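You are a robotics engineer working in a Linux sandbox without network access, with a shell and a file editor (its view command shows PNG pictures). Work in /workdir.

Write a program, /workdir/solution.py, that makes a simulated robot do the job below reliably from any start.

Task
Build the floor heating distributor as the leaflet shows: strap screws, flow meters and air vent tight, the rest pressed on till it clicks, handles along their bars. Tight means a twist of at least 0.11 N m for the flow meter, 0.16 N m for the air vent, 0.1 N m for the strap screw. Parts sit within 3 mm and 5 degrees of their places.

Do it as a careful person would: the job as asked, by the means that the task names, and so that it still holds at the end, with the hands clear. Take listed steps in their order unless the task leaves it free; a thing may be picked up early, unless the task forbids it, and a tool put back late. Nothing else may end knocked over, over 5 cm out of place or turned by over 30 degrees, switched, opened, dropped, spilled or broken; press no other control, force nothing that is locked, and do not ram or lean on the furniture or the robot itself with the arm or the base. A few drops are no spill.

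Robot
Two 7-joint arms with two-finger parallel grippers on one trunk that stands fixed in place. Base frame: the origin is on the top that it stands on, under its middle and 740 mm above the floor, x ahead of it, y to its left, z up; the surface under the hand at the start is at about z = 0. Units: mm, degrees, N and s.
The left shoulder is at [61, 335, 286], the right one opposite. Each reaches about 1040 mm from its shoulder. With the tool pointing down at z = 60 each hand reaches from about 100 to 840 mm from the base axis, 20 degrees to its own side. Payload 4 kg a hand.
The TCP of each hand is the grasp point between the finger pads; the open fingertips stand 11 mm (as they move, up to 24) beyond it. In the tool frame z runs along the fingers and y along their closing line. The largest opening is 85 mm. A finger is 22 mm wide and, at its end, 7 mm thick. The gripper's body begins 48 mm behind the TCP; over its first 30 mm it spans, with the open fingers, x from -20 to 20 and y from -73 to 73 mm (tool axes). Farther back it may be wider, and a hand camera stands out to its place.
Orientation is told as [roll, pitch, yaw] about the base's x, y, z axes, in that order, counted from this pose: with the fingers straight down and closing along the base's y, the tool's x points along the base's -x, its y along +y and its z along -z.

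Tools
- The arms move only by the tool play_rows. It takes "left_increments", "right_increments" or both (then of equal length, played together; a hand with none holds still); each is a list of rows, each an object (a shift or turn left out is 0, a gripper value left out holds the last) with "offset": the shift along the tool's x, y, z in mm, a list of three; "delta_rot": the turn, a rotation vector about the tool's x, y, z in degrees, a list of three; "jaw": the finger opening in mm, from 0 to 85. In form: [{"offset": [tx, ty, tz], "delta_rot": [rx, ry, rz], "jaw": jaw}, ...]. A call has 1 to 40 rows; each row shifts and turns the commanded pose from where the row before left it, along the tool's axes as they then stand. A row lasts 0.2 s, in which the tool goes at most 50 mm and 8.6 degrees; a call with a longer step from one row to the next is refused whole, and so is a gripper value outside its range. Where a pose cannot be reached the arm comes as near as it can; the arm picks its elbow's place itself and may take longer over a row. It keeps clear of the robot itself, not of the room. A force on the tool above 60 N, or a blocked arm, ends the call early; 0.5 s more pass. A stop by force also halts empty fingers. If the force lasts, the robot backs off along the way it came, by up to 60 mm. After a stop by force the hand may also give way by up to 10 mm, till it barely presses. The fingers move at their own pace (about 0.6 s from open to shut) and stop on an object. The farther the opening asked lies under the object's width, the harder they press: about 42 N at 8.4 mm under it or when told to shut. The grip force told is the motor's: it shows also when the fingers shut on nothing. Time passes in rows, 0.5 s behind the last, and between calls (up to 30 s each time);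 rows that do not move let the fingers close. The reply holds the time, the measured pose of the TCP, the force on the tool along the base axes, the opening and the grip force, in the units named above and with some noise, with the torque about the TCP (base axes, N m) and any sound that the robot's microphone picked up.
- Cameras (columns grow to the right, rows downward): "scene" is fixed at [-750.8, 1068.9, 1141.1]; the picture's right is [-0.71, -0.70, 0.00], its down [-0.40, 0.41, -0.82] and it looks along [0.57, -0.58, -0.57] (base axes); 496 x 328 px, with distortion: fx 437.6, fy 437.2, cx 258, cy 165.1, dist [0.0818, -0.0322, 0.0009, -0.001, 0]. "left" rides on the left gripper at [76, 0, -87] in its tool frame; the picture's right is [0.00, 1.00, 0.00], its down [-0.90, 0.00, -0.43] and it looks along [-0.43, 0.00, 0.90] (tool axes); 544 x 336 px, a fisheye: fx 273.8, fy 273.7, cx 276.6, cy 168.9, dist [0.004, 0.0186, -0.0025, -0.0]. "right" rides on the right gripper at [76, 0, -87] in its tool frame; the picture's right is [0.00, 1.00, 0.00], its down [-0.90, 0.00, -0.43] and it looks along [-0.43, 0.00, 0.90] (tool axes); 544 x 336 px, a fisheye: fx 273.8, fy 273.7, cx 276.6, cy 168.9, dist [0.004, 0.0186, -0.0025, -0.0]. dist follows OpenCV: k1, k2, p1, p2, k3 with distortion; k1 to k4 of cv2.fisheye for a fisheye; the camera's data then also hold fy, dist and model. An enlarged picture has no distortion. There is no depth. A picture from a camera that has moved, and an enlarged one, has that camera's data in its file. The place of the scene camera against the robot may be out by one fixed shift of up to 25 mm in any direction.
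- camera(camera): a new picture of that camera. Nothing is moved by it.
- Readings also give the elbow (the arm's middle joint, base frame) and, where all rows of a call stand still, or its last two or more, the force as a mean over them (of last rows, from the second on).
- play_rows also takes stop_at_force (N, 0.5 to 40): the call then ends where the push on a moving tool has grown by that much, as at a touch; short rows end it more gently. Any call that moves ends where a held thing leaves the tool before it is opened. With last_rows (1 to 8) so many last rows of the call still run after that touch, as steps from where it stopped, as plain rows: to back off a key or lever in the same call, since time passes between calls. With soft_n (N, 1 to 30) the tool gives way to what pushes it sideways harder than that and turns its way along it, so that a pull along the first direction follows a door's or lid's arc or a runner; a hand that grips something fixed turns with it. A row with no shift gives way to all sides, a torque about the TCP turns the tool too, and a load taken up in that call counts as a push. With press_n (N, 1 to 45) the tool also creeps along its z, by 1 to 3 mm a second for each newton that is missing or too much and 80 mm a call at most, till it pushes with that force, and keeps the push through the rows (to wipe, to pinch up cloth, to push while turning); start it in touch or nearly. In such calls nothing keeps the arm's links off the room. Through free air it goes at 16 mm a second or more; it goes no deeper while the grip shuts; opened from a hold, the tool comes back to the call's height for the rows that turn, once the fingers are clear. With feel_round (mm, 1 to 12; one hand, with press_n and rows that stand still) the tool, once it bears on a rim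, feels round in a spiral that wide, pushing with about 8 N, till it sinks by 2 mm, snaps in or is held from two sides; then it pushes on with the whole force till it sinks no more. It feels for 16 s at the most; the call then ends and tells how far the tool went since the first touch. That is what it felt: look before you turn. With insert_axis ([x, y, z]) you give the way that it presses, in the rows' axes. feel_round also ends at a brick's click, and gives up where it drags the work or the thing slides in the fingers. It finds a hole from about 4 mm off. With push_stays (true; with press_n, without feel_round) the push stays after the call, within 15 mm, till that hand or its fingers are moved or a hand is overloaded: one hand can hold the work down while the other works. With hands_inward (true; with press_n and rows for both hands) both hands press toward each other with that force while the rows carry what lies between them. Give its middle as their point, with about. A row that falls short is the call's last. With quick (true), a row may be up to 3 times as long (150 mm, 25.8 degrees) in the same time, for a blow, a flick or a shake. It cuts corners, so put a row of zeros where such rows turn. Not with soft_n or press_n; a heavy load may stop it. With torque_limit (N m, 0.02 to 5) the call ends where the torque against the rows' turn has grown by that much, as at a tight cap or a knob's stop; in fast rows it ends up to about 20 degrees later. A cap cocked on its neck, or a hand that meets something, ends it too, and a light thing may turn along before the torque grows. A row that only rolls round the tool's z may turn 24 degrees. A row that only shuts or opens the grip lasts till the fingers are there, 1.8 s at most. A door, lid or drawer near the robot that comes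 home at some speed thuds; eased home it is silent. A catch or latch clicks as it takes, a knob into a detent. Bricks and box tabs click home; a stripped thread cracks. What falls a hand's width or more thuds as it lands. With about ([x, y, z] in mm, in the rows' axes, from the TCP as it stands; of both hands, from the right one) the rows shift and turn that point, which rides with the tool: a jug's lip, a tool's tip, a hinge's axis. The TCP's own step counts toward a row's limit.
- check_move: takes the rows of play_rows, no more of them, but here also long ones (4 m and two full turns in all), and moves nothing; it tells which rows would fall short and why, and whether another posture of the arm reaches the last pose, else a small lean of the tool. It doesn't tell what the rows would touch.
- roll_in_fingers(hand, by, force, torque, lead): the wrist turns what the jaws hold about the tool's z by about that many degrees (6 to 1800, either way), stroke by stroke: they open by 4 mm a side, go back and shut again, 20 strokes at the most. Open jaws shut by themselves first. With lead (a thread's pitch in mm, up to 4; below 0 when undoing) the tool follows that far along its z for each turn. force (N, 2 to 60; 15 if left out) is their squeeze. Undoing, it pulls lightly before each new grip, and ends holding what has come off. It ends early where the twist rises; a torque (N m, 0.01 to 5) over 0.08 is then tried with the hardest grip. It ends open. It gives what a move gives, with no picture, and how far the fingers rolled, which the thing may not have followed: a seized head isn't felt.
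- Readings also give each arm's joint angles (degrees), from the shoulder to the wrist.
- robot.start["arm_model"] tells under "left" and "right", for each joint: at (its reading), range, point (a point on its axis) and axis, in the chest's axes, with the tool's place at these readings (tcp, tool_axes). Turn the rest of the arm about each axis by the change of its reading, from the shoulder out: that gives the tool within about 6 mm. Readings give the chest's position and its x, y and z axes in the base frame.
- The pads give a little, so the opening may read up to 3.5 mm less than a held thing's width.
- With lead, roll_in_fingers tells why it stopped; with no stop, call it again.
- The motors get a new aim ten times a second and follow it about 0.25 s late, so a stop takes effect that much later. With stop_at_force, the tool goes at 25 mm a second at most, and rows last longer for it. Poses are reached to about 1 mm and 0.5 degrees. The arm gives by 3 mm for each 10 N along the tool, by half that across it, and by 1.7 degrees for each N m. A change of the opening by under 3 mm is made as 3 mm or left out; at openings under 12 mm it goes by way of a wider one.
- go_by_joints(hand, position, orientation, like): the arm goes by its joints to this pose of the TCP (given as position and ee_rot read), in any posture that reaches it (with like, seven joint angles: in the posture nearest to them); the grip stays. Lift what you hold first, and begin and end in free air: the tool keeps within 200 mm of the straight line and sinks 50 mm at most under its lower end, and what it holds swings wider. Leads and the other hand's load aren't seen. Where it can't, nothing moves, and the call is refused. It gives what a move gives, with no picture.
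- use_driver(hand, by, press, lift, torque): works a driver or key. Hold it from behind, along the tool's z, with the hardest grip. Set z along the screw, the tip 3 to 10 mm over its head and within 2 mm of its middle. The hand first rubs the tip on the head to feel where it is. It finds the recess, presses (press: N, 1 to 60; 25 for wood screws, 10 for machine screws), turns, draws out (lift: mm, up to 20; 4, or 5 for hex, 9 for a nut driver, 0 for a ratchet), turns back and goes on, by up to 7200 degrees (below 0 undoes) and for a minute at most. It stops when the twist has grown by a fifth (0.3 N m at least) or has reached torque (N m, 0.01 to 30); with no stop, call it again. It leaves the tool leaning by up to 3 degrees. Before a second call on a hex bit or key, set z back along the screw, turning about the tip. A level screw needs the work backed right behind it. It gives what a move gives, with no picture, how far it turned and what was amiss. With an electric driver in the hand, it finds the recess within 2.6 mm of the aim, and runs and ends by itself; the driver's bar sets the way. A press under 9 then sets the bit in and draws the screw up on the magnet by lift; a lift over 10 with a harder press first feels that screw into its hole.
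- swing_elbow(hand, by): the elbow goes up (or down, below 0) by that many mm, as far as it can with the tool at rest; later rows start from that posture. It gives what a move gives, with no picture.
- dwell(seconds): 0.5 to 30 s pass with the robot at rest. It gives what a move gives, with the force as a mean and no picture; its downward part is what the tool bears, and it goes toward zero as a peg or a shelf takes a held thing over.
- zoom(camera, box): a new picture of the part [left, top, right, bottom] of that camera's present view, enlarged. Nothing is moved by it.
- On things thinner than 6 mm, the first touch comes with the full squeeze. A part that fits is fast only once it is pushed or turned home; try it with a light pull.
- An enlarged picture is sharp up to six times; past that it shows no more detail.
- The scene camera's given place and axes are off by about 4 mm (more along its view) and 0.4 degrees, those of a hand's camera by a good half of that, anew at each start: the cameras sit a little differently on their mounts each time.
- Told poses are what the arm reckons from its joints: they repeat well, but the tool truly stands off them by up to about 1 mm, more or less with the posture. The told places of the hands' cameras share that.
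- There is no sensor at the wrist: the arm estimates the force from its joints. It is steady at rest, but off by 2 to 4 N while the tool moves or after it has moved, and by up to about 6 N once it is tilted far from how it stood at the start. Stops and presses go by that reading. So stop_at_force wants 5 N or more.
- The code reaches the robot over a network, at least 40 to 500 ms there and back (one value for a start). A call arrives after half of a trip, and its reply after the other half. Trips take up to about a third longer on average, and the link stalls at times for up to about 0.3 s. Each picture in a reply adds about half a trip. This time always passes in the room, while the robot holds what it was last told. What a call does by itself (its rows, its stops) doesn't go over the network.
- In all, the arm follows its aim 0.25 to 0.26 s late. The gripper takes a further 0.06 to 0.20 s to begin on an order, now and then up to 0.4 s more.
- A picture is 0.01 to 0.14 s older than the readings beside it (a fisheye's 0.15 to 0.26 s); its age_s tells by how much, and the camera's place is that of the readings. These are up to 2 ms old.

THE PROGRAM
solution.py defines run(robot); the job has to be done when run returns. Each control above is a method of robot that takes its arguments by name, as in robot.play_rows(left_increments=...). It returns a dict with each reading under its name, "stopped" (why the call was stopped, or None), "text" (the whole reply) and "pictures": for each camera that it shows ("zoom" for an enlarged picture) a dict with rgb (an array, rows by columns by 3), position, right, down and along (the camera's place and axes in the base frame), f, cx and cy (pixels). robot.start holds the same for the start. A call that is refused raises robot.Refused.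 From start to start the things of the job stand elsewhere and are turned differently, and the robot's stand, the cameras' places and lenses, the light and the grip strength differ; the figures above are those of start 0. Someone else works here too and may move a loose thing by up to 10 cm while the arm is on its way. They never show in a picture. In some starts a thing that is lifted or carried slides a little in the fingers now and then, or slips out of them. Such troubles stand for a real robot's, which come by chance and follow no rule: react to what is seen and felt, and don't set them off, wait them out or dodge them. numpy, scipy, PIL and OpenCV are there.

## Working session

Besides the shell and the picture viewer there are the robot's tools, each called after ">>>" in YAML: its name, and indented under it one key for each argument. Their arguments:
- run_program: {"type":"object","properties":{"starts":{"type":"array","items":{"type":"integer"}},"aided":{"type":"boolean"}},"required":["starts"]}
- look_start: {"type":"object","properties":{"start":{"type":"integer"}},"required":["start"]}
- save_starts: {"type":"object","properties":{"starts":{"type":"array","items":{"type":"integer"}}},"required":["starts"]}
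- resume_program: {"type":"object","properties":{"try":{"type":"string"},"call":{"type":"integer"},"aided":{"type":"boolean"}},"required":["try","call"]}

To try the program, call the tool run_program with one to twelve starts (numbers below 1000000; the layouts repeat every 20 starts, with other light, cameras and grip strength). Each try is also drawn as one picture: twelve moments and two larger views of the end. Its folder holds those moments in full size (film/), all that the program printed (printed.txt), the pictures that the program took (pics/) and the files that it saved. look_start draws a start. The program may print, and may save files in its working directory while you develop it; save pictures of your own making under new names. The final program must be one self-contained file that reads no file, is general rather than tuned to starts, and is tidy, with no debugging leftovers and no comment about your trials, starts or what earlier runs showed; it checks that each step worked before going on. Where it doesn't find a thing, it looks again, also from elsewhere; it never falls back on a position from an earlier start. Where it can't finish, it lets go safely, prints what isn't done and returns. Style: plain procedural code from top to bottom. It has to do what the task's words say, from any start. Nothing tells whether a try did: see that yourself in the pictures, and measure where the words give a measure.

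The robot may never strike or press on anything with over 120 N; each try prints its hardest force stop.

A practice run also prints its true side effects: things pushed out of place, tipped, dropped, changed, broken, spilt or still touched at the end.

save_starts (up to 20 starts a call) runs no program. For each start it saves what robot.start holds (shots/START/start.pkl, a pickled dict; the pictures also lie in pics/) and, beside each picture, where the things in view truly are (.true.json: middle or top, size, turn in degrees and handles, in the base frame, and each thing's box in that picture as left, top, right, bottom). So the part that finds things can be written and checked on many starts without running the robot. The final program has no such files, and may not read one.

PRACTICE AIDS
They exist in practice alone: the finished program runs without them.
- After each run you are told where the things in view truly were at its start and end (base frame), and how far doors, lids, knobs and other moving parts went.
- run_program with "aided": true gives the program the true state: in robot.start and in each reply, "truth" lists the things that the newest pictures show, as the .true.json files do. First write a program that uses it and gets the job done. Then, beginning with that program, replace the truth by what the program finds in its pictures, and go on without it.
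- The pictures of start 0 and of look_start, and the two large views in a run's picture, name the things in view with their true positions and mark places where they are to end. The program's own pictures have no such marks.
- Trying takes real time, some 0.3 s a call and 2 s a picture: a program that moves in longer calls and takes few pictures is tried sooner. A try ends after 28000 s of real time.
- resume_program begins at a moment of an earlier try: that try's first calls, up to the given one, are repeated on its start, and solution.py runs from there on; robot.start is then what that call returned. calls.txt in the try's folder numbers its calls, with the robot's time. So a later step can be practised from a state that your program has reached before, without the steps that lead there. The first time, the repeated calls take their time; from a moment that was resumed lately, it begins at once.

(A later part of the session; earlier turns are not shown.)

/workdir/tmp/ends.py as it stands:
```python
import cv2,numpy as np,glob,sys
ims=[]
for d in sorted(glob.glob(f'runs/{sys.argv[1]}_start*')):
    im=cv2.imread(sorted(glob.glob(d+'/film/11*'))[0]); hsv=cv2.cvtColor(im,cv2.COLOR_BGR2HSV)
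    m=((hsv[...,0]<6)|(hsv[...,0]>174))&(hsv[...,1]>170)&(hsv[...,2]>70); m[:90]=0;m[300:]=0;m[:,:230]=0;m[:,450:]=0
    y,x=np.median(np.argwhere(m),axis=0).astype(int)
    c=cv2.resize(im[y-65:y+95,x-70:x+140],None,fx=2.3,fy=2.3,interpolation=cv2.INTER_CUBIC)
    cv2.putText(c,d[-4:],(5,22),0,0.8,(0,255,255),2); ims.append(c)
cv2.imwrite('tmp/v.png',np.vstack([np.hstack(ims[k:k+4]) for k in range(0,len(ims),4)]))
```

View /workdir/tmp/v.png

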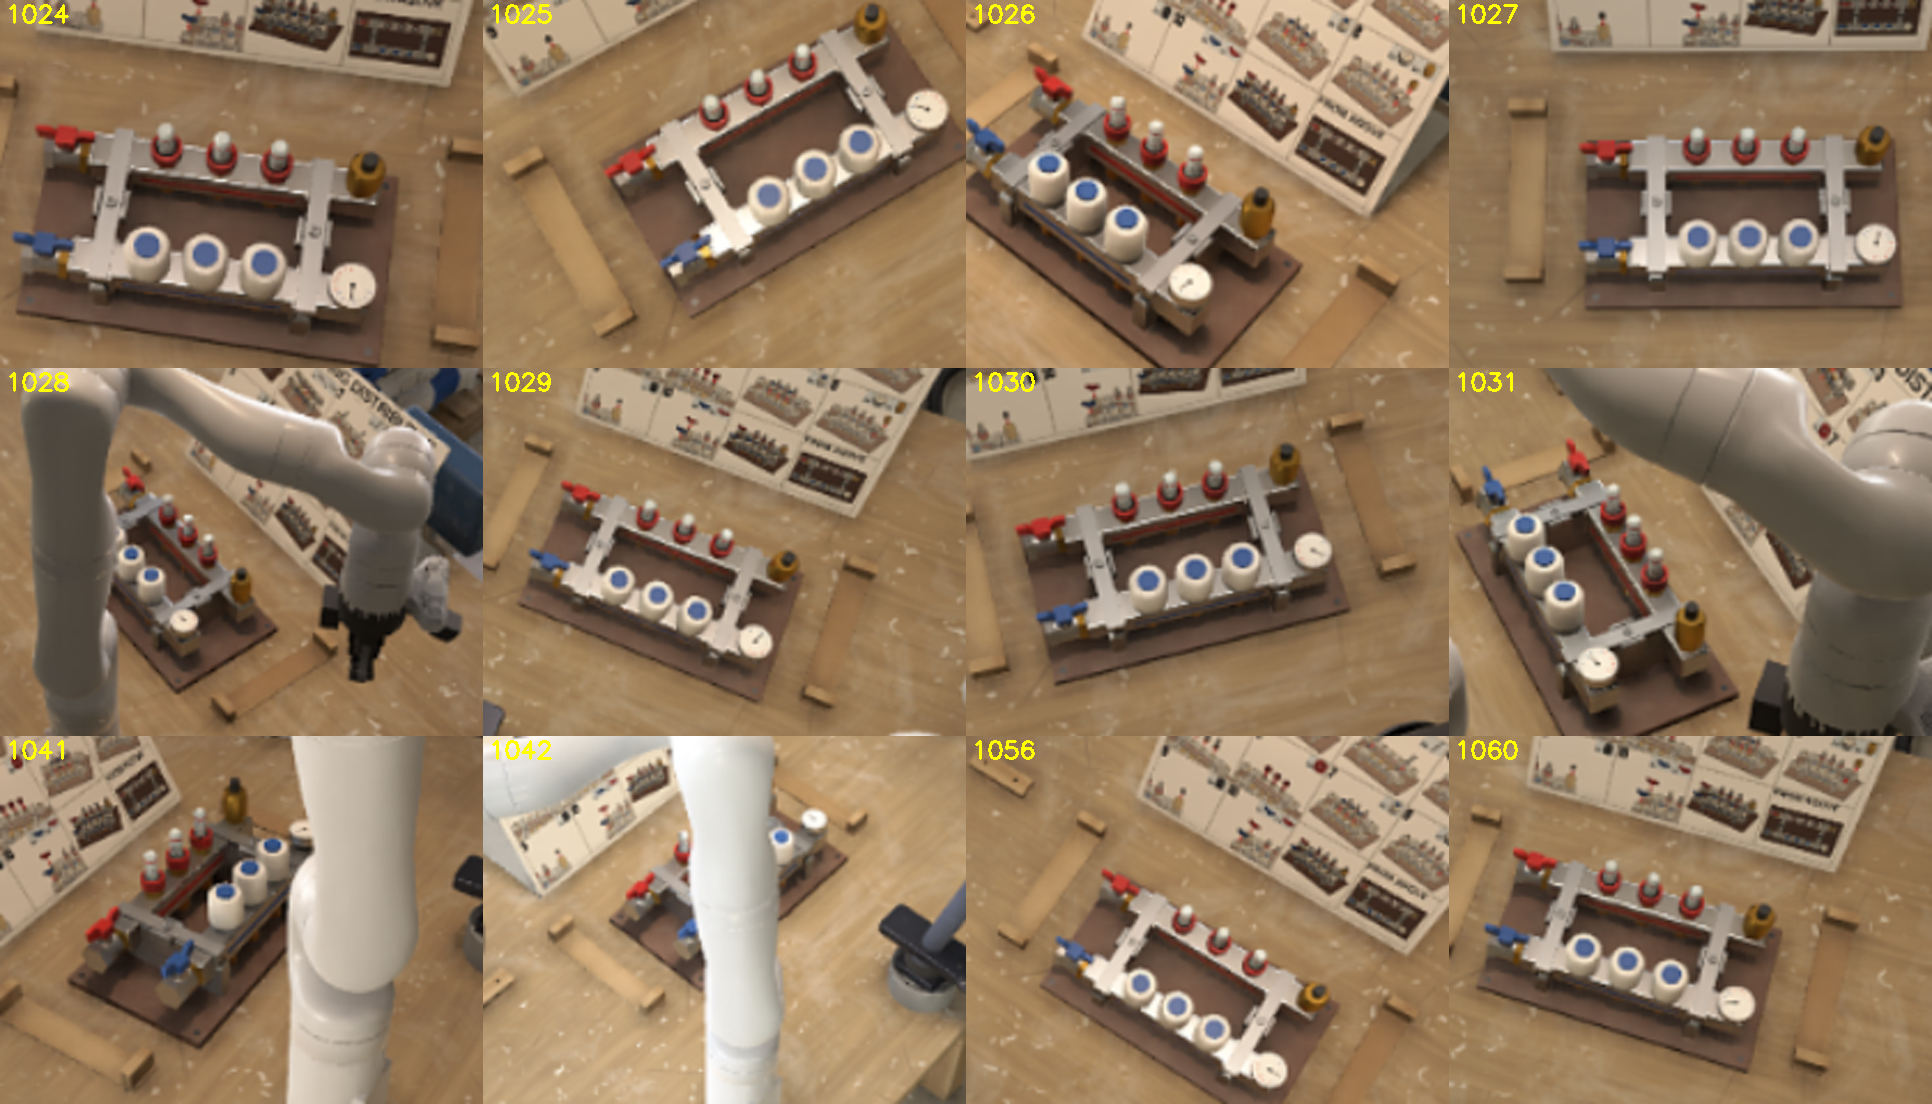

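```bash
cd /workdir && grep -h "stopped" runs/04[05-9]*/log.txt runs/05[01]*/log.txt | grep -v "touch\|left the tool\|it sank\|snapped" | sed 's/^[0-9]* #[0-9]* *//; s/[0-9]\+\.[0-9]*/N/g; s/row [0-9]*/row/' | cut -c1-170 | sort | uniq -c | sort -rn | head -20
python - <<'E'
import re,collections,glob,json,cv2,numpy as np
L=[(int(a),float(b),d) for a,b,c,d in (l.split() for l in open('runs/053_start1041/calls.txt'))]
s=''.join({'play_rows':'p','zoom':'Z','go_by_joints':'g','roll_in_fingers':'R'}[x[2]] for x in L)
for k in range(0,len(s),100): print(k+1,round(L[k][1]),s[k:k+100])
fs=sorted(glob.glob('runs/053_start1042/pics/*_zoom.png'),key=lambda f:int(f.split('/')[-1].split('_')[0]))[-18:]
ims=[cv2.resize(cv2.imread(f),(300,300)) for f in fs]
cv2.imwrite('tmp/v.png',np.vstack([np.hstack(ims[k:k+6]) for k in range(0,18,6)]))
E
```

```text
    195 > roll_in_fingers {'hand': 'right', 'by': 200, 'force': 30, 'lead': N, 'torque': N} fingers rolled: N | strokes: 2 | stopped: the twist at the wrist rose to the torque as
    134 > roll_in_fingers {'hand': 'right', 'by': 720, 'force': 30, 'lead': N, 'torque': N} fingers rolled: N | strokes: 4 | stopped: the twist at the wrist rose to the torque as
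     81 > roll_in_fingers {'hand': 'left', 'by': 200, 'force': 30, 'lead': N, 'torque': N} fingers rolled: N | strokes: 2 | stopped: the twist at the wrist rose to the torque ask
     54 > roll_in_fingers {'hand': 'left', 'by': 720, 'force': 30, 'lead': N, 'torque': N} fingers rolled: N | strokes: 4 | stopped: the twist at the wrist rose to the torque ask
     18 > roll_in_fingers {'hand': 'right', 'by': 720, 'force': 30, 'lead': N, 'torque': N} fingers rolled: N | strokes: 3 | stopped: the twist at the wrist rose to the torque as
     14 > roll_in_fingers {'hand': 'right', 'by': 720, 'force': 30, 'lead': N, 'torque': N} fingers rolled: N | strokes: 2 | stopped: the twist at the wrist rose to the torque as
     14 > roll_in_fingers {'hand': 'left', 'by': 720, 'force': 30, 'lead': N, 'torque': N} fingers rolled: N | strokes: 3 | stopped: the twist at the wrist rose to the torque ask
     12 > roll_in_fingers {'hand': 'right', 'by': 720, 'force': 30, 'lead': N, 'torque': N} fingers rolled: N | strokes: 5 | stopped: the twist at the wrist rose to the torque as
      8 > roll_in_fingers {'hand': 'right', 'by': 720, 'force': 30, 'lead': N, 'torque': N} fingers rolled: N | strokes: 6 | stopped: the twist at the wrist rose to the torque as
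      7 > roll_in_fingers {'hand': 'left', 'by': 720, 'force': 30, 'lead': N, 'torque': N} fingers rolled: N | strokes: 5 | stopped: the twist at the wrist rose to the torque ask
      3 > roll_in_fingers {'hand': 'right', 'by': 720, 'force': 30, 'lead': N, 'torque': N} fingers rolled: N | strokes: 7 | stopped: the twist at the wrist rose to the torque as
      3 > roll_in_fingers {'hand': 'right', 'by': 720, 'force': 30, 'lead': N, 'torque': N} fingers rolled: N | strokes: 3 | stopped: it turns too hard, or the strokes slip, at a
      3 > roll_in_fingers {'hand': 'right', 'by': 200, 'force': 30, 'lead': N, 'torque': N} fingers rolled: N | strokes: 5 | stopped: the twist at the wrist rose to the torque as
      3 > roll_in_fingers {'hand': 'right', 'by': 200, 'force': 30, 'lead': N, 'torque': N} fingers rolled: N | strokes: 4 | stopped: the twist at the wrist rose to the torque as
      3 > roll_in_fingers {'hand': 'right', 'by': 200, 'force': 30, 'lead': N, 'torque': N} fingers rolled: N | strokes: 3 | stopped: the twist at the wrist rose to the torque as
      3 > roll_in_fingers {'hand': 'left', 'by': 720, 'force': 30, 'lead': N, 'torque': N} fingers rolled: N | strokes: 2 | stopped: the twist at the wrist rose to the torque ask
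      3 > roll_in_fingers {'hand': 'left', 'by': 200, 'force': 30, 'lead': N, 'torque': N} fingers rolled: N | strokes: 5 | stopped: the twist at the wrist rose to the torque ask
      3 > roll_in_fingers {'hand': 'left', 'by': 200, 'force': 30, 'lead': N, 'torque': N} fingers rolled: N | strokes: 3 | stopped: the twist at the wrist rose to the torque ask
      2 > roll_in_fingers {'hand': 'left', 'by': 720, 'force': 30, 'lead': N, 'torque': N} fingers rolled: N | strokes: 6 | stopped: the twist at the wrist rose to the torque ask
      1 no travel the left hand was stopped in row (left hand): the force on the tool passed its limit at 105 N (the readings are from after the stop); the commanded pose is now 
1 1 ppggggggggpZggggpZgpZggpZgpZgpZgpZggggpZgpZggggggpZgggpZgpZZgpZZgpZgpZgpZZgpZZggpZgggpZgpZZgpZZgpZgg
101 192 gpZgpZggpZgpZgpZggggpZgpZgggpZgggpZgpZZgpZZgpZgpZgpZZgpZZggpZgggpZgpZZgpZZgpZgpZgpZgpZgpZpgggpZpggpp
201 370 ZpppppZpgggggggpggppZZppppppZZpggggggpZZZppppppppppppppggpgpZpgpZppppppppZpggpZZZppppppppppppgpZpggp
301 563 ZppppppppZpgggpZZpppppppppppppppppgpZpggpZppppppppZpgggpZZpppppppppppppppgpZppgppZpppppggggpppgggpgg
401 768 pZpggpZpppppZpggggpggppZZppppppZZpgggggggpZZpppppppppRpppRpppRpppRpppRpppRpRpppRppppppgggggpZpggggpZ
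501 1238 pppppZpgggpppgggpggpZpggpZpppppZpgggggpggppZZppppppZZpggggggpZZpppppppppppRpppRpppRpppRpRpppppppggpZ
601 1663 pggpZpppppZpgggpgppZZppppppZZpgggggpZZppppppppppppRpRpppRppppppggpgggpZpgggpZpppppZpgggpggppZZpppppp
701 1951 ZZpgggggpZZppppppppppppRpppRpRppppppggpgpZpgpZpppppZpgggpgppZZppppppZZpggggggpZZpppppppppRppRpRppppp
801 2330 pggpgpZpgpZpggpZgpZggpZgggggpZpgggggpZggggpZpggpZpppppZpgggpZZppppppppppppgggpZpggpZpppppZpgggpZZppp
901 2541 pppppppppppgggpZpgpZpppppZpggpZZppppppppppppppppggpggpZpgpZpppppZpgggpggppZZppppppZZpggggpZZpppppppp
1001 2718 ppppppggpggpZpgpZpppppZpggpgggppZZppppppZZpggggggpZZpppppppppppggpgggpZpgggpZpppppZpggpggppZZppppppZ
1101 2913 ZpgggpZZppppppppppppppgpZpgpZpppppZpgpZZppppppppppppppppgggpZpgpZpppppZpgggpgggppZZppppppZZpgggggpZZ
1201 3100 ppppppppRpppRppRppppppggpgpZpgpZpppppZpggpZZpppppppppppppgpZpgpZpppppZpgpppggpggpZpgggpZpppppZpgggpZ
1301 3379 gggpZgggZppppppppppppppggpggpZpgggpZpppppZpgggggpZZppppppppppppppgg
```

View /workdir/runs/053_start1042/film.png

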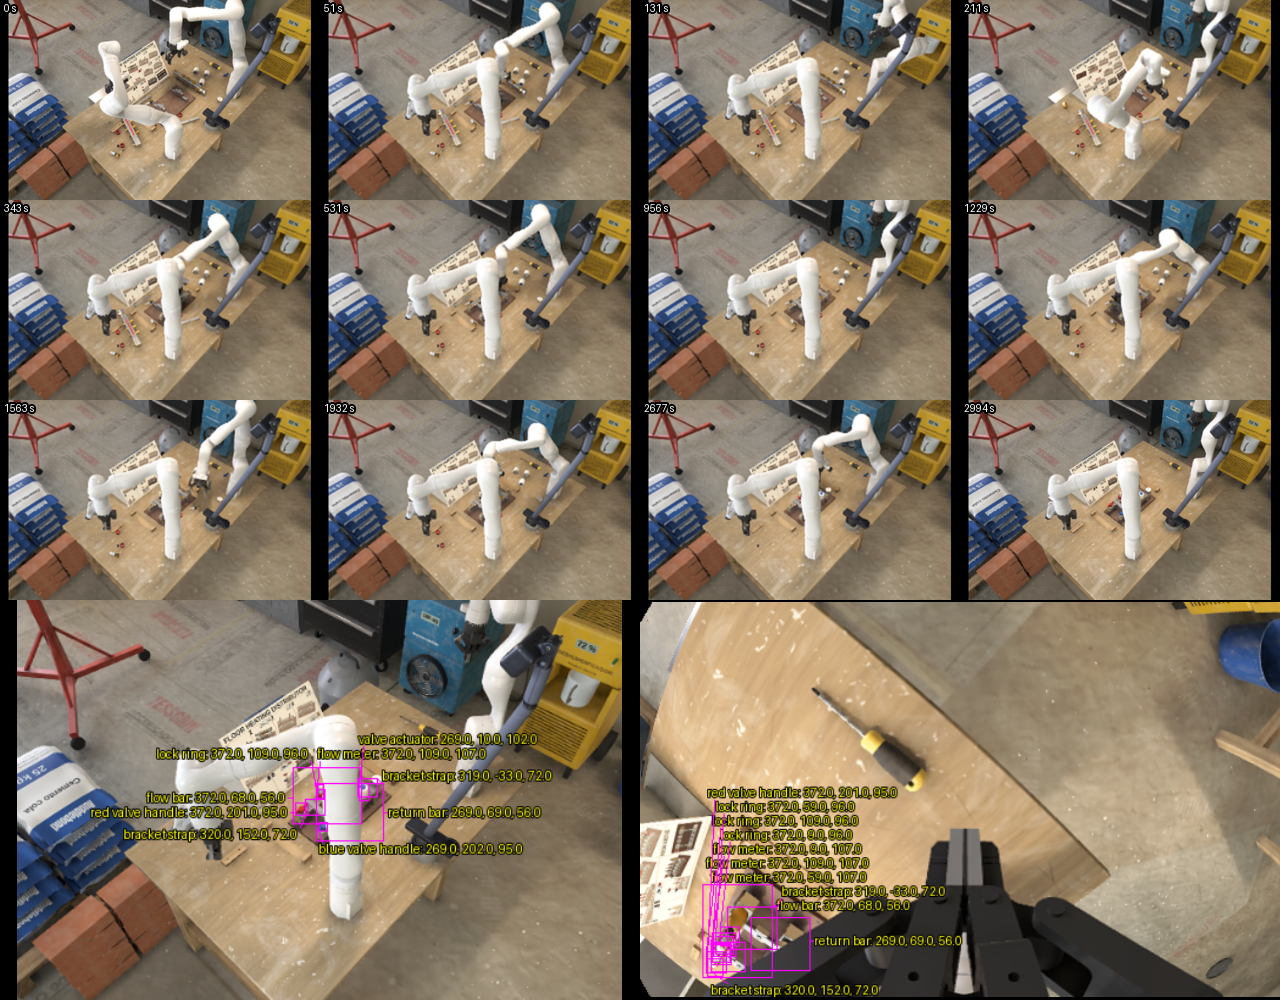

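View /workdir/tmp/v.png

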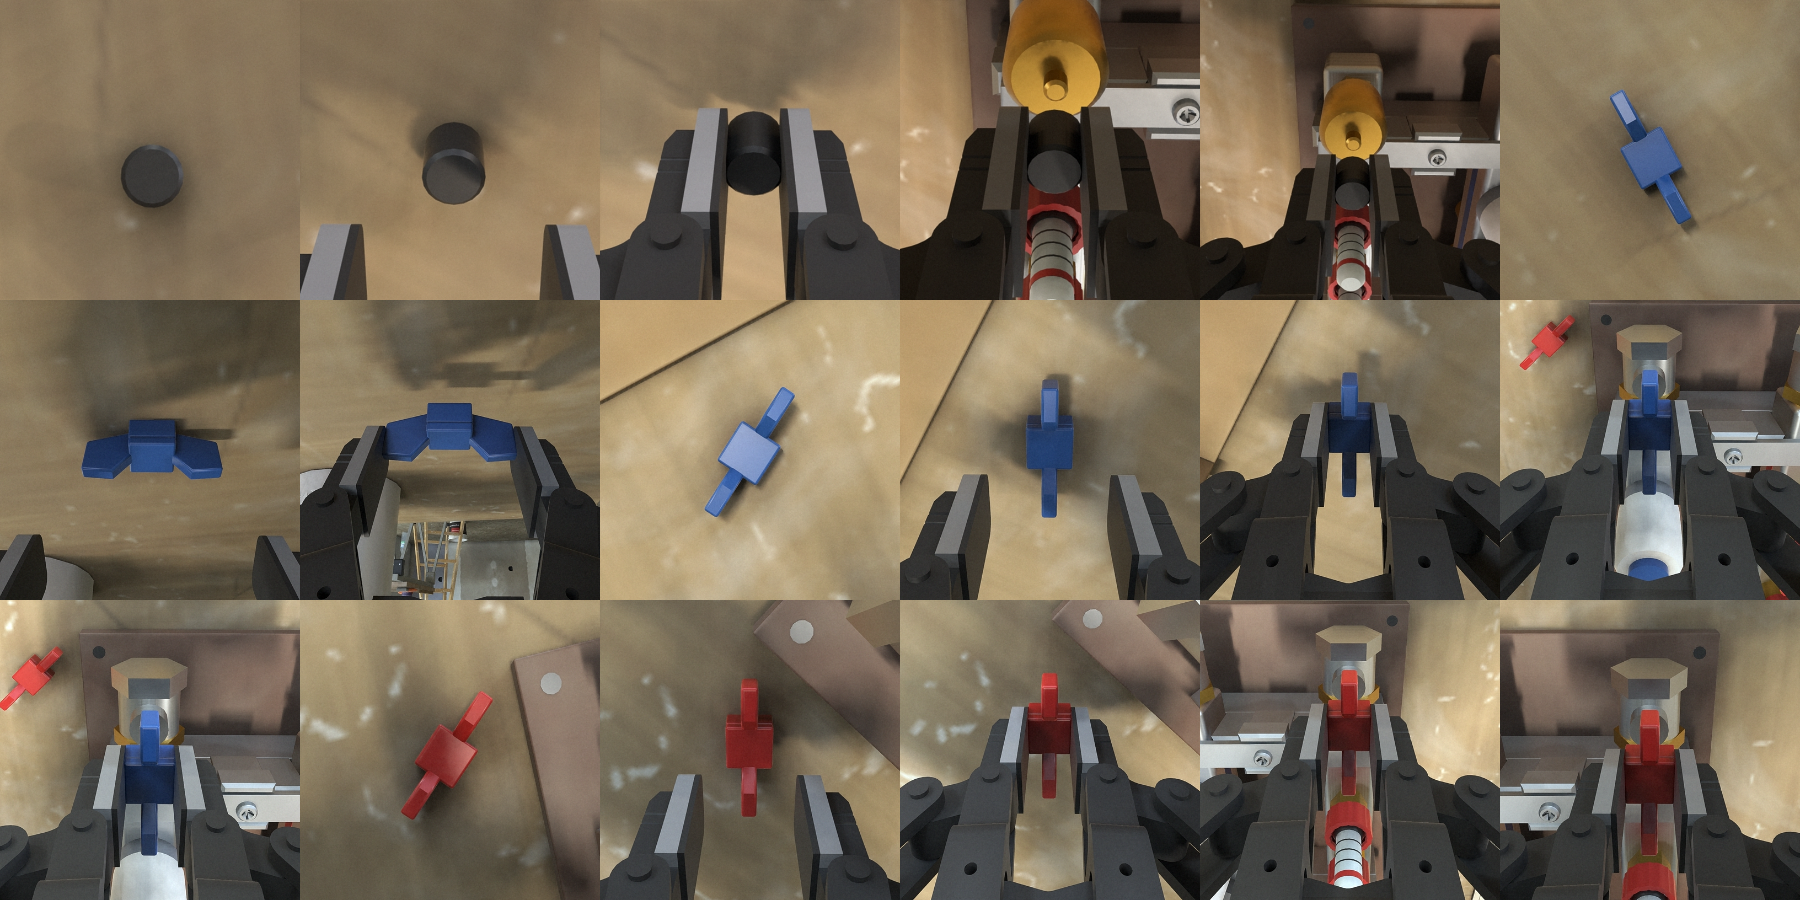

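```bash
cd /workdir && grep -n "passed its limit" runs/0[345]*/log.txt | grep -v trouble | cut -c1-210; python - <<'E'
L=[(int(a),float(b),d) for a,b,c,d in (l.split() for l in open('/workdir/runs/053_start1041/calls.txt'))]
prev=0
for k,(n,t,d) in enumerate(L):
    if d=='roll_in_fingers': print(n,round(t),'roll %.0f'%(t-prev),end=' | ')
    prev=t
E
grep "roll_in\|done " runs/051_start1021/log.txt | sed "s/{[^}]*}//" | cut -c1-150 | sed -n 5,50p
```

```text
runs/037_start10/log.txt:37:380 #238     > play_rows {} stops so far: 1, the hardest at 60 N | stopped in row 1 (left hand): the force on the tool passed its limit at 60 N (the readings are from after the stop)
runs/037_start7/log.txt:133:997 #533     > play_rows {} stops so far: 1, the hardest at 72 N | stopped in row 2 (left hand): the force on the tool passed its limit at 72 N (the readings are from after the stop)
runs/037_start7/log.txt:140:1003 #538     > play_rows {} stops so far: 2, the hardest at 72 N | stopped in row 2 (left hand): the force on the tool passed its limit at 70 N (the readings are from after the stop
runs/037_start7/log.txt:147:1008 #543     > play_rows {} stops so far: 3, the hardest at 72 N | stopped in row 2 (left hand): the force on the tool passed its limit at 70 N (the readings are from after the stop
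runs/037_start7/log.txt:154:1014 #548     > play_rows {} stops so far: 4, the hardest at 73 N | stopped in row 2 (left hand): the force on the tool passed its limit at 73 N (the readings are from after the stop
runs/039_start18/log.txt:351:2633 #1093     > play_rows {'press_n': 45} heard: snap | stops so far: 1, the hardest at 60 N | stopped in row 4 (right hand): the force on the tool passed its limit at 60 N (the re
runs/045_start400/log.txt:109:1087 #518     > play_rows {} stops so far: 1, the hardest at 105 N | stopped in row 10 (left hand): the force on the tool passed its limit at 105 N (the readings are from after the
runs/045_start400/log.txt:110:1087 #518 no travel the left hand was stopped in row 10 (left hand): the force on the tool passed its limit at 105 N (the readings are from after the stop); the commanded pose is n
runs/045_start503/log.txt:52:425 #268     > go_by_joints {'hand': 'left', 'position': [302.7066746431781, -51.48038240052199, -22.54507190262086], 'orientation': [-10.15055237417812, 32.75300074314265, 43.26795
runs/045_start503/log.txt:53:425 #268 no travel the left hand was stopped (left hand): the force on the tool passed its limit at 72 N (the readings are from after the stop); the commanded pose is now the measur
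runs/045_start557/log.txt:82:720 #375     > go_by_joints {'hand': 'left', 'position': [180.68782241847674, -221.49955114669984, 53.18662946316749], 'orientation': [-34.97823876294206, 73.77071682293031, 22.0895
runs/045_start557/log.txt:83:720 #375 no travel the left hand was stopped (left hand): the force on the tool passed its limit at 88 N (the readings are from after the stop); the commanded pose is now the measur
runs/045_start558/log.txt:176:1414 #722     > go_by_joints {'hand': 'left', 'position': [508.10170882170524, 377.0135560490222, -35.94327017107298], 'orientation': [-20.261551938249617, 42.34022564388953, 105.3
runs/045_start558/log.txt:177:1414 #722 no travel the left hand was stopped (left hand): the force on the tool passed its limit at 94 N (the readings are from after the stop); the commanded pose is now the meas
454 928 roll 60 | 458 1000 roll 68 | 462 1062 roll 58 | 466 1113 roll 48 | 470 1135 roll 19 | 474 1153 roll 14 | 476 1169 roll 15 | 480 1191 roll 18 | 575 1452 roll 65 | 579 1516 roll 61 | 583 1583 roll 63 | 587 1625 roll 39 | 589 1644 roll 17 | 651 1804 roll 49 | 653 1844 roll 40 | 657 1860 roll 12 | 724 2055 roll 50 | 728 2099 roll 40 | 730 2111 roll 11 | 790 2266 roll 50 | 793 2307 roll 39 | 795 2320 roll 12 | 1209 3160 roll 51 | 1213 3205 roll 41 | 1216 3220 roll 12 | 910 #461     > roll_in_fingers  fingers rolled: 720.0 | strokes: 5
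982 #465     > roll_in_fingers  fingers rolled: 460.0 | strokes: 7
1043 #467     > roll_in_fingers  fingers rolled: 700.0 | strokes: 5
1091 #471     > roll_in_fingers  fingers rolled: 200.0 | strokes: 5 | stopped: the twist at the wrist rose to the torque asked for
1104 #474     > roll_in_fingers  fingers rolled: 2.0 | strokes: 2 | stopped: the twist at the wrist rose to the torque asked for
1111 #479 done screw
1285 #536     > roll_in_fingers  fingers rolled: 670.0 | strokes: 8
1358 #540     > roll_in_fingers  fingers rolled: 580.0 | strokes: 8
1420 #544     > roll_in_fingers  fingers rolled: 720.0 | strokes: 5
1451 #548     > roll_in_fingers  fingers rolled: 47.0 | strokes: 1 | stopped: the grip shut on nothing
1533 #560     > roll_in_fingers  fingers rolled: 417.0 | strokes: 8
1550 #564     > roll_in_fingers  fingers rolled: 22.0 | strokes: 2 | stopped: the twist at the wrist rose to the torque asked for
1578 #568     > roll_in_fingers  fingers rolled: 91.0 | strokes: 4 | stopped: the twist at the wrist rose to the torque asked for
1610 #572     > roll_in_fingers  fingers rolled: 200.0 | strokes: 4
1625 #576     > roll_in_fingers  fingers rolled: 12.0 | strokes: 2 | stopped: the twist at the wrist rose to the torque asked for
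1649 #580     > roll_in_fingers  fingers rolled: 42.0 | strokes: 2 | stopped: the twist at the wrist rose to the torque asked for
1662 #582     > roll_in_fingers  fingers rolled: 2.0 | strokes: 2 | stopped: the twist at the wrist rose to the torque asked for
1669 #587 done screw
1867 #668     > roll_in_fingers  fingers rolled: 720.0 | strokes: 5
1909 #671     > roll_in_fingers  fingers rolled: 331.0 | strokes: 4 | stopped: the twist at the wrist rose to the torque asked for
1923 #674     > roll_in_fingers  fingers rolled: 2.0 | strokes: 2 | stopped: the twist at the wrist rose to the torque asked for
1930 #679 done flow meter
2093 #736     > roll_in_fingers  fingers rolled: 720.0 | strokes: 5
2136 #740     > roll_in_fingers  fingers rolled: 321.0 | strokes: 4 | stopped: the twist at the wrist rose to the torque asked for
2151 #744     > roll_in_fingers  fingers rolled: 2.0 | strokes: 2 | stopped: the twist at the wrist rose to the torque asked for
2158 #749 done flow meter
2319 #806     > roll_in_fingers  fingers rolled: 720.0 | strokes: 5
2360 #808     > roll_in_fingers  fingers rolled: 332.0 | strokes: 4 | stopped: the twist at the wrist rose to the torque asked for
2375 #812     > roll_in_fingers  fingers rolled: 2.0 | strokes: 2 | stopped: the twist at the wrist rose to the torque asked for
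2382 #817 done flow meter
2441 #852 done lock ring
2512 #890 done lock ring
2574 #924 done lock ring
2671 #979 done actuator
2788 #1040 done actuator
2894 #1097 done actuator
```

>>> run_program:
  starts: [1032,1033,1034,1035,1037,1038,1039,1043]
  aided: false

```text
start 1032: the program ran to its end; ended at 3536 s after 1397 calls; force stops 0; side effects: none; picture: runs/054_start1032/film.png
truly, at the start (base frame, mm): flow bar middle [346.0, 95.0, 42.0], turned 0.0 degrees; return bar middle [346.0, -375.0, 42.0], turned 0.0 degrees; bracket strap middle [456.0, -40.0, 8.0], turned -154.0 degrees; bracket strap middle [461.0, -257.0, 8.0], turned 19.0 degrees; flow meter middle [164.0, -124.0, 10.0], turned 144.0 degrees; flow meter middle [586.0, 186.0, 10.0], turned 17.0 degrees; flow meter middle [255.0, 327.0, 10.0], turned -93.0 degrees; lock ring middle [127.0, -46.0, 8.0], turned -170.0 degrees; lock ring middle [341.0, 268.0, 8.0], turned 22.0 degrees; lock ring middle [517.0, 238.0, 8.0], turned -115.0 degrees; valve actuator middle [21.0, -444.0, 20.0], turned -177.0 degrees; valve actuator middle [263.0, -451.0, 20.0], turned -19.0 degrees; valve actuator middle [158.0, -552.0, 20.0], turned -22.0 degrees; red valve handle middle [71.0, 145.0, 11.0], turned -84.0 degrees; blue valve handle middle [121.0, -449.0, 11.0], turned 131.0 degrees; strap screw middle [598.0, 139.0, 4.0], turned -16.0 degrees
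truly, at the end (base frame, mm): flow bar middle [372.0, -131.0, 56.0], turned -90.0 degrees; return bar middle [269.0, -131.0, 56.0], turned -90.0 degrees; bracket strap middle [320.0, -47.0, 72.0], turned -89.0 degrees; bracket strap middle [321.0, -232.0, 72.0], turned 90.0 degrees; flow meter middle [372.0, -90.0, 107.0], turned 140.0 degrees; flow meter middle [372.0, -140.0, 107.0], turned 109.0 degrees; flow meter middle [372.0, -190.0, 107.0], turned -161.0 degrees; lock ring middle [372.0, -90.0, 96.0], turned 176.0 degrees; lock ring middle [372.0, -190.0, 96.0], turned -38.0 degrees; lock ring middle [372.0, -140.0, 96.0], turned 179.0 degrees; valve actuator middle [269.0, -140.0, 102.0], turned -44.0 degrees; valve actuator middle [269.0, -90.0, 102.0], turned -105.0 degrees; valve actuator middle [269.0, -190.0, 102.0], turned 49.0 degrees; red valve handle middle [372.0, 2.0, 95.0], turned 90.0 degrees; strap screw middle [320.0, -48.0, 74.0], turned 101.0 degrees; strap screw middle [320.0, -232.0, 74.0], turned -15.0 degrees
the actuator has moved; trying again
the actuator is not where it was; trying again
the thermometer has slipped; trying again
the thermometer is not where it was; trying again
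the distributor is built

start 1033: the program ran to its end; ended at 2959 s after 1241 calls; force stops 0; side effects: none; picture: runs/054_start1033/film.png
truly, at the start (base frame, mm): flow bar middle [346.0, 195.0, 42.0], turned 0.0 degrees; return bar middle [380.0, -329.0, 36.0], turned 173.0 degrees; bracket strap middle [190.0, 89.0, 8.0], turned 151.0 degrees; bracket strap middle [474.0, -143.0, 8.0], turned 9.0 degrees; flow meter middle [477.0, 259.0, 10.0], turned 115.0 degrees; flow meter middle [209.0, 381.0, 10.0], turned -156.0 degrees; flow meter middle [484.0, 122.0, 10.0], turned 116.0 degrees; lock ring middle [103.0, 440.0, 8.0], turned -43.0 degrees; lock ring middle [447.0, 12.0, 8.0], turned -45.0 degrees; lock ring middle [294.0, 462.0, 8.0], turned 139.0 degrees; valve actuator middle [161.0, -115.0, 20.0], turned -45.0 degrees; valve actuator middle [481.0, -415.0, 20.0], turned 157.0 degrees; valve actuator middle [159.0, -218.0, 20.0], turned -154.0 degrees; red valve handle middle [157.0, 292.0, 11.0], turned 60.0 degrees; blue valve handle middle [225.0, -420.0, 11.0], turned -98.0 degrees; strap screw middle [554.0, 300.0, 4.0], turned 175.0 degrees
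truly, at the end (base frame, mm): flow bar middle [372.0, -31.0, 56.0], turned -90.0 degrees; return bar middle [269.0, -30.0, 56.0], turned -90.0 degrees; bracket strap middle [321.0, 53.0, 72.0], turned 90.0 degrees; bracket strap middle [321.0, -132.0, 72.0], turned -90.0 degrees; flow meter middle [372.0, -40.0, 107.0], turned -28.0 degrees; flow meter middle [372.0, -90.0, 107.0], turned -56.0 degrees; flow meter middle [372.0, 10.0, 107.0], turned -11.0 degrees; lock ring middle [372.0, -90.0, 96.0], turned 147.0 degrees; lock ring middle [372.0, 10.0, 96.0], turned -103.0 degrees; lock ring middle [372.0, -40.0, 96.0], turned 13.0 degrees; valve actuator middle [269.0, 11.0, 102.0], turned 151.0 degrees; valve actuator middle [269.0, -89.0, 102.0], turned -154.0 degrees; valve actuator middle [269.0, -39.0, 102.0], turned -31.0 degrees; red valve handle middle [372.0, 102.0, 95.0], turned -90.0 degrees; blue valve handle middle [269.0, 103.0, 95.0], turned -90.0 degrees; strap screw middle [320.0, -132.0, 74.0], turned 107.0 degrees
the distributor is built

start 1034: the program ran to its end; ended at 3268 s after 1414 calls; force stops 0; side effects: none; picture: runs/054_start1034/film.png
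truly, at the start (base frame, mm): flow bar middle [346.0, 95.0, 42.0], turned 0.0 degrees; return bar middle [346.0, -375.0, 42.0], turned 0.0 degrees; bracket strap middle [480.0, -48.0, 8.0], turned 165.0 degrees; bracket strap middle [461.0, -247.0, 8.0], turned -15.0 degrees; flow meter middle [55.0, 140.0, 10.0], turned 110.0 degrees; flow meter middle [534.0, 196.0, 10.0], turned 50.0 degrees; flow meter middle [321.0, 385.0, 10.0], turned -88.0 degrees; lock ring middle [447.0, 398.0, 8.0], turned 28.0 degrees; lock ring middle [199.0, 206.0, 8.0], turned 99.0 degrees; lock ring middle [437.0, 161.0, 8.0], turned -146.0 degrees; valve actuator middle [389.0, -448.0, 20.0], turned -1.0 degrees; valve actuator middle [90.0, -512.0, 20.0], turned -125.0 degrees; valve actuator middle [201.0, -279.0, 20.0], turned 63.0 degrees; red valve handle middle [317.0, 240.0, 11.0], turned 96.0 degrees; blue valve handle middle [220.0, -496.0, 11.0], turned -153.0 degrees; strap screw middle [142.0, 289.0, 4.0], turned 4.0 degrees
truly, at the end (base frame, mm): flow bar middle [372.0, -132.0, 56.0], turned -90.0 degrees; return bar middle [269.0, -131.0, 56.0], turned -90.0 degrees; bracket strap middle [320.0, -48.0, 72.0], turned 90.0 degrees; bracket strap middle [321.0, -232.0, 72.0], turned -90.0 degrees; flow meter middle [372.0, -141.0, 107.0], turned 10.0 degrees; flow meter middle [372.0, -91.0, 107.0], turned 152.0 degrees; flow meter middle [372.0, -191.0, 107.0], turned -57.0 degrees; lock ring middle [372.0, -191.0, 96.0], turned -59.0 degrees; lock ring middle [372.0, -141.0, 96.0], turned 101.0 degrees; lock ring middle [372.0, -91.0, 96.0], turned -179.0 degrees; valve actuator middle [269.0, -140.0, 102.0], turned 30.0 degrees; valve actuator middle [269.0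, -190.0, 102.0], turned -167.0 degrees; valve actuator middle [269.0, -90.0, 102.0], turned -158.0 degrees; red valve handle middle [372.0, 1.0, 95.0], turned 90.0 degrees; blue valve handle middle [269.0, 2.0, 95.0], turned -90.0 degrees; strap screw middle [320.0, -232.0, 74.0], turned -10.0 degrees
the actuator has slipped; trying again
the actuator has slipped; trying again
the actuator has slipped; trying again
the distributor is built

start 1035: the program ran to its end; ended at 3053 s after 1294 calls; force stops 0; side effects: none; picture: runs/054_start1035/film.png
truly, at the start (base frame, mm): flow bar middle [346.0, 395.0, 42.0], turned 0.0 degrees; return bar middle [346.0, -75.0, 42.0], turned 0.0 degrees; bracket strap middle [548.0, 460.0, 8.0], turned -84.0 degrees; bracket strap middle [368.0, -29.0, 8.0], turned 93.0 degrees; flow meter middle [504.0, 562.0, 10.0], turned 65.0 degrees; flow meter middle [535.0, 404.0, 10.0], turned -6.0 degrees; flow meter middle [350.0, 515.0, 10.0], turned 127.0 degrees; lock ring middle [540.0, 620.0, 8.0], turned 175.0 degrees; lock ring middle [196.0, 225.0, 8.0], turned 130.0 degrees; lock ring middle [454.0, 670.0, 8.0], turned -112.0 degrees; valve actuator middle [391.0, -210.0, 20.0], turned -40.0 degrees; valve actuator middle [99.0, -148.0, 20.0], turned -39.0 degrees; valve actuator middle [131.0, 131.0, 20.0], turned -130.0 degrees; red valve handle middle [274.0, 672.0, 11.0], turned 1.0 degrees; blue valve handle middle [258.0, -198.0, 11.0], turned 56.0 degrees; strap screw middle [281.0, 503.0, 4.0], turned -148.0 degrees
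truly, at the end (base frame, mm): flow bar middle [372.0, 169.0, 56.0], turned -90.0 degrees; return bar middle [269.0, 170.0, 56.0], turned -90.0 degrees; bracket strap middle [321.0, 253.0, 72.0], turned -90.0 degrees; bracket strap middle [320.0, 68.0, 72.0], turned 90.0 degrees; flow meter middle [372.0, 110.0, 107.0], turned -23.0 degrees; flow meter middle [372.0, 210.0, 107.0], turned 124.0 degrees; flow meter middle [372.0, 160.0, 107.0], turned -58.0 degrees; lock ring middle [372.0, 160.0, 96.0], turned 65.0 degrees; lock ring middle [372.0, 210.0, 96.0], turned -171.0 degrees; lock ring middle [372.0, 110.0, 96.0], turned 114.0 degrees; valve actuator middle [269.0, 111.0, 102.0], turned 30.0 degrees; valve actuator middle [269.0, 161.0, 102.0], turned 164.0 degrees; valve actuator middle [268.0, 211.0, 102.0], turned -120.0 degrees; red valve handle middle [372.0, 302.0, 95.0], turned -90.0 degrees; strap screw middle [320.0, 68.0, 74.0], turned 94.0 degrees; strap screw middle [320.0, 252.0, 74.0], turned 49.0 degrees
the distributor is built

start 1037: the program ran to its end; ended at 2944 s after 1291 calls; force stops 0; side effects: none; picture: runs/054_start1037/film.png
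truly, at the start (base frame, mm): flow bar middle [346.0, 295.0, 42.0], turned 0.0 degrees; return bar middle [346.0, -175.0, 42.0], turned 0.0 degrees; bracket strap middle [641.0, 400.0, 8.0], turned 144.0 degrees; bracket strap middle [457.0, 45.0, 8.0], turned 154.0 degrees; flow meter middle [137.0, 146.0, 10.0], turned 132.0 degrees; flow meter middle [254.0, 372.0, 10.0], turned 11.0 degrees; flow meter middle [254.0, 610.0, 10.0], turned 114.0 degrees; lock ring middle [527.0, 455.0, 8.0], turned -56.0 degrees; lock ring middle [414.0, 538.0, 8.0], turned 99.0 degrees; lock ring middle [231.0, 513.0, 8.0], turned 97.0 degrees; valve actuator middle [438.0, -326.0, 20.0], turned -134.0 degrees; valve actuator middle [316.0, -305.0, 20.0], turned 21.0 degrees; valve actuator middle [119.0, -141.0, 20.0], turned -176.0 degrees; red valve handle middle [292.0, 472.0, 11.0], turned -56.0 degrees; blue valve handle middle [178.0, -247.0, 11.0], turned 132.0 degrees; strap screw middle [482.0, 208.0, 4.0], turned 99.0 degrees
truly, at the end (base frame, mm): flow bar middle [372.0, 68.0, 56.0], turned -90.0 degrees; return bar middle [268.0, 69.0, 56.0], turned -90.0 degrees; bracket strap middle [321.0, 152.0, 72.0], turned 90.0 degrees; bracket strap middle [319.0, -33.0, 72.0], turned -90.0 degrees; flow meter middle [372.0, 109.0, 107.0], turned -103.0 degrees; flow meter middle [372.0, 59.0, 107.0], turned 124.0 degrees; flow meter middle [372.0, 9.0, 107.0], turned 133.0 degrees; lock ring middle [372.0, 109.0, 96.0], turned -136.0 degrees; lock ring middle [372.0, 9.0, 96.0], turned 1.0 degrees; lock ring middle [372.0, 59.0, 96.0], turned -24.0 degrees; valve actuator middle [269.0, 10.0, 102.0], turned -149.0 degrees; valve actuator middle [268.0, 60.0,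 102.0], turned -62.0 degrees; valve actuator middle [268.0, 110.0, 102.0], turned -30.0 degrees; red valve handle middle [372.0, 201.0, 95.0], turned -90.0 degrees; blue valve handle middle [268.0, 202.0, 95.0], turned 91.0 degrees; strap screw middle [320.0, 152.0, 74.0], turned 109.0 degrees
the right hand was stopped (right hand): the held thing left the tool; the commanded pose is now the measured one; trying again
the distributor is built

start 1038: the program ran to its end; ended at 2881 s after 1255 calls; force stops 0; side effects: none; picture: runs/054_start1038/film.png
truly, at the start (base frame, mm): flow bar middle [346.0, 195.0, 42.0], turned 0.0 degrees; return bar middle [346.0, -275.0, 42.0], turned 0.0 degrees; bracket strap middle [468.0, -109.0, 8.0], turned 156.0 degrees; bracket strap middle [187.0, -133.0, 8.0], turned 6.0 degrees; flow meter middle [145.0, 70.0, 10.0], turned -82.0 degrees; flow meter middle [596.0, 252.0, 10.0], turned 160.0 degrees; flow meter middle [244.0, 244.0, 10.0], turned -38.0 degrees; lock ring middle [386.0, 294.0, 8.0], turned 164.0 degrees; lock ring middle [435.0, 466.0, 8.0], turned 21.0 degrees; lock ring middle [224.0, 348.0, 8.0], turned -85.0 degrees; valve actuator middle [292.0, -523.0, 20.0], turned 25.0 degrees; valve actuator middle [219.0, -454.0, 20.0], turned -78.0 degrees; valve actuator middle [492.0, -364.0, 20.0], turned 159.0 degrees; red valve handle middle [179.0, 482.0, 11.0], turned 19.0 degrees; blue valve handle middle [375.0, -433.0, 11.0], turned -97.0 degrees; strap screw middle [134.0, 408.0, 4.0], turned -84.0 degrees
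truly, at the end (base frame, mm): flow bar middle [372.0, -31.0, 56.0], turned -90.0 degrees; return bar middle [268.0, -32.0, 56.0], turned -90.0 degrees; bracket strap middle [319.0, 52.0, 72.0], turned 91.0 degrees; bracket strap middle [321.0, -132.0, 72.0], turned 90.0 degrees; flow meter middle [372.0, 10.0, 107.0], turned -131.0 degrees; flow meter middle [372.0, -90.0, 107.0], turned -42.0 degrees; flow meter middle [372.0, -40.0, 107.0], turned 62.0 degrees; lock ring middle [372.0, 10.0, 96.0], turned 93.0 degrees; lock ring middle [372.0, -90.0, 96.0], turned -78.0 degrees; lock ring middle [372.0, -40.0, 96.0], turned -81.0 degrees; valve actuator middle [269.0, -91.0, 102.0], turned 30.0 degrees; valve actuator middle [268.0, -41.0, 102.0], turned -150.0 degrees; valve actuator middle [268.0, 9.0, 102.0], turned -150.0 degrees; red valve handle middle [372.0, 102.0, 95.0], turned -90.0 degrees; blue valve handle middle [268.0, 101.0, 95.0], turned 90.0 degrees; strap screw middle [320.0, 52.0, 74.0], turned -27.0 degrees
the distributor is built

start 1039: the program ran to its end; ended at 3373 s after 1365 calls; force stops 0; side effects: none; picture: runs/054_start1039/film.png
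truly, at the start (base frame, mm): flow bar middle [346.0, 245.0, 42.0], turned 0.0 degrees; return bar middle [346.0, -225.0, 42.0], turned 0.0 degrees; bracket strap middle [477.0, 123.0, 8.0], turned -2.0 degrees; bracket strap middle [441.0, 57.0, 8.0], turned 0.0 degrees; flow meter middle [384.0, 432.0, 10.0], turned -121.0 degrees; flow meter middle [122.0, 16.0, 10.0], turned 174.0 degrees; flow meter middle [361.0, 524.0, 10.0], turned 34.0 degrees; lock ring middle [208.0, 519.0, 8.0], turned -25.0 degrees; lock ring middle [125.0, 99.0, 8.0], turned -51.0 degrees; lock ring middle [502.0, 301.0, 8.0], turned -41.0 degrees; valve actuator middle [87.0, -445.0, 20.0], turned 55.0 degrees; valve actuator middle [150.0, -65.0, 20.0], turned -104.0 degrees; valve actuator middle [307.0, -316.0, 20.0], turned -42.0 degrees; red valve handle middle [361.0, 321.0, 11.0], turned -130.0 degrees; blue valve handle middle [52.0, -220.0, 11.0], turned -161.0 degrees; strap screw middle [438.0, 171.0, 4.0], turned 114.0 degrees
truly, at the end (base frame, mm): flow bar middle [372.0, 20.0, 56.0], turned -90.0 degrees; return bar middle [269.0, 20.0, 56.0], turned -90.0 degrees; bracket strap middle [319.0, 103.0, 72.0], turned 90.0 degrees; bracket strap middle [320.0, -82.0, 72.0], turned -90.0 degrees; flow meter middle [372.0, 11.0, 107.0], turned -25.0 degrees; flow meter middle [372.0, 61.0, 107.0], turned -42.0 degrees; flow meter middle [372.0, -39.0, 107.0], turned 139.0 degrees; lock ring middle [372.0, -39.0, 96.0], turned -178.0 degrees; lock ring middle [372.0, 61.0, 96.0], turned -54.0 degrees; lock ring middle [372.0, 11.0, 96.0], turned -114.0 degrees; valve actuator middle [269.0, -39.0, 102.0], turned -150.0 degrees; valve actuator middle [269.0, 61.0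, 102.0], turned 149.0 degrees; valve actuator middle [269.0, 11.0, 102.0], turned 29.0 degrees; red valve handle middle [372.0, 153.0, 95.0], turned 90.0 degrees; blue valve handle middle [269.0, 153.0, 95.0], turned 90.0 degrees; strap screw middle [320.0, -82.0, 74.0], turned -9.0 degrees
the distributor is built

start 1043: the program ran to its end; ended at 3174 s after 1337 calls; force stops 1, the hardest at 60 N; side effects: none; picture: runs/054_start1043/film.png
truly, at the start (base frame, mm): flow bar middle [324.0, 284.0, 42.0], turned 1.0 degrees; return bar middle [346.0, -175.0, 42.0], turned 0.0 degrees; bracket strap middle [609.0, 376.0, 8.0], turned -155.0 degrees; bracket strap middle [577.0, -277.0, 8.0], turned -89.0 degrees; flow meter middle [440.0, 547.0, 10.0], turned 47.0 degrees; flow meter middle [301.0, 623.0, 10.0], turned 76.0 degrees; flow meter middle [485.0, 354.0, 10.0], turned 92.0 degrees; lock ring middle [133.0, 492.0, 8.0], turned -138.0 degrees; lock ring middle [515.0, 552.0, 8.0], turned -90.0 degrees; lock ring middle [335.0, 482.0, 8.0], turned 42.0 degrees; valve actuator middle [198.0, -1.0, 20.0], turned 78.0 degrees; valve actuator middle [184.0, -75.0, 20.0], turned -176.0 degrees; valve actuator middle [279.0, -318.0, 20.0], turned -99.0 degrees; red valve handle middle [252.0, 486.0, 11.0], turned -153.0 degrees; blue valve handle middle [133.0, -61.0, 11.0], turned -69.0 degrees; strap screw middle [533.0, 417.0, 4.0], turned 173.0 degrees
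truly, at the end (base frame, mm): flow bar middle [372.0, 69.0, 56.0], turned -90.0 degrees; return bar middle [269.0, 69.0, 56.0], turned -90.0 degrees; bracket strap middle [319.0, 152.0, 72.0], turned -90.0 degrees; bracket strap middle [321.0, -32.0, 72.0], turned -90.0 degrees; flow meter middle [372.0, 60.0, 107.0], turned 123.0 degrees; flow meter middle [372.0, 10.0, 107.0], turned 136.0 degrees; flow meter middle [372.0, 110.0, 107.0], turned -95.0 degrees; lock ring middle [372.0, 60.0, 96.0], turned 86.0 degrees; lock ring middle [372.0, 10.0, 96.0], turned 148.0 degrees; lock ring middle [372.0, 110.0, 96.0], turned -59.0 degrees; valve actuator middle [269.0, 110.0, 102.0], turned 34.0 degrees; valve actuator middle [269.0, 60.0, 102.0], turned -97.0 degrees; valve actuator middle [269.0, 10.0, 102.0], turned 150.0 degrees; red valve handle middle [372.0, 202.0, 95.0], turned 90.0 degrees; blue valve handle middle [269.0, 202.0, 95.0], turned -90.0 degrees; strap screw middle [320.0, -32.0, 74.0], turned -174.0 degrees
the strap has moved; trying again
the strap is not where it was; trying again
the fingers shut to 0 mm on the screw; trying again
the distributor is built
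```

```bash
cd /workdir; md5sum solution.py runs/05[34]_start*/solution.py | awk '{print $1}' | uniq -c; python tmp/ends.py 054; for p in "left the tool" "has slipped" "has slid" "shut to" "did not go"; do echo "$p: $(cat runs/05[34]_start*/printed.txt | grep -c "$p")"; done; grep -l "left the tool\|has slipped" runs/05[34]_start*/printed.txt | wc -l; grep -h "not done\|stopping" runs/05[34]_start*/printed.txt | wc -l
```

```text
     21 c21ecf924670c8a258556f5fa9f8d4d9
left the tool: 5
has slipped: 9
has slid: 0
shut to: 4
did not go: 1
7
0
```

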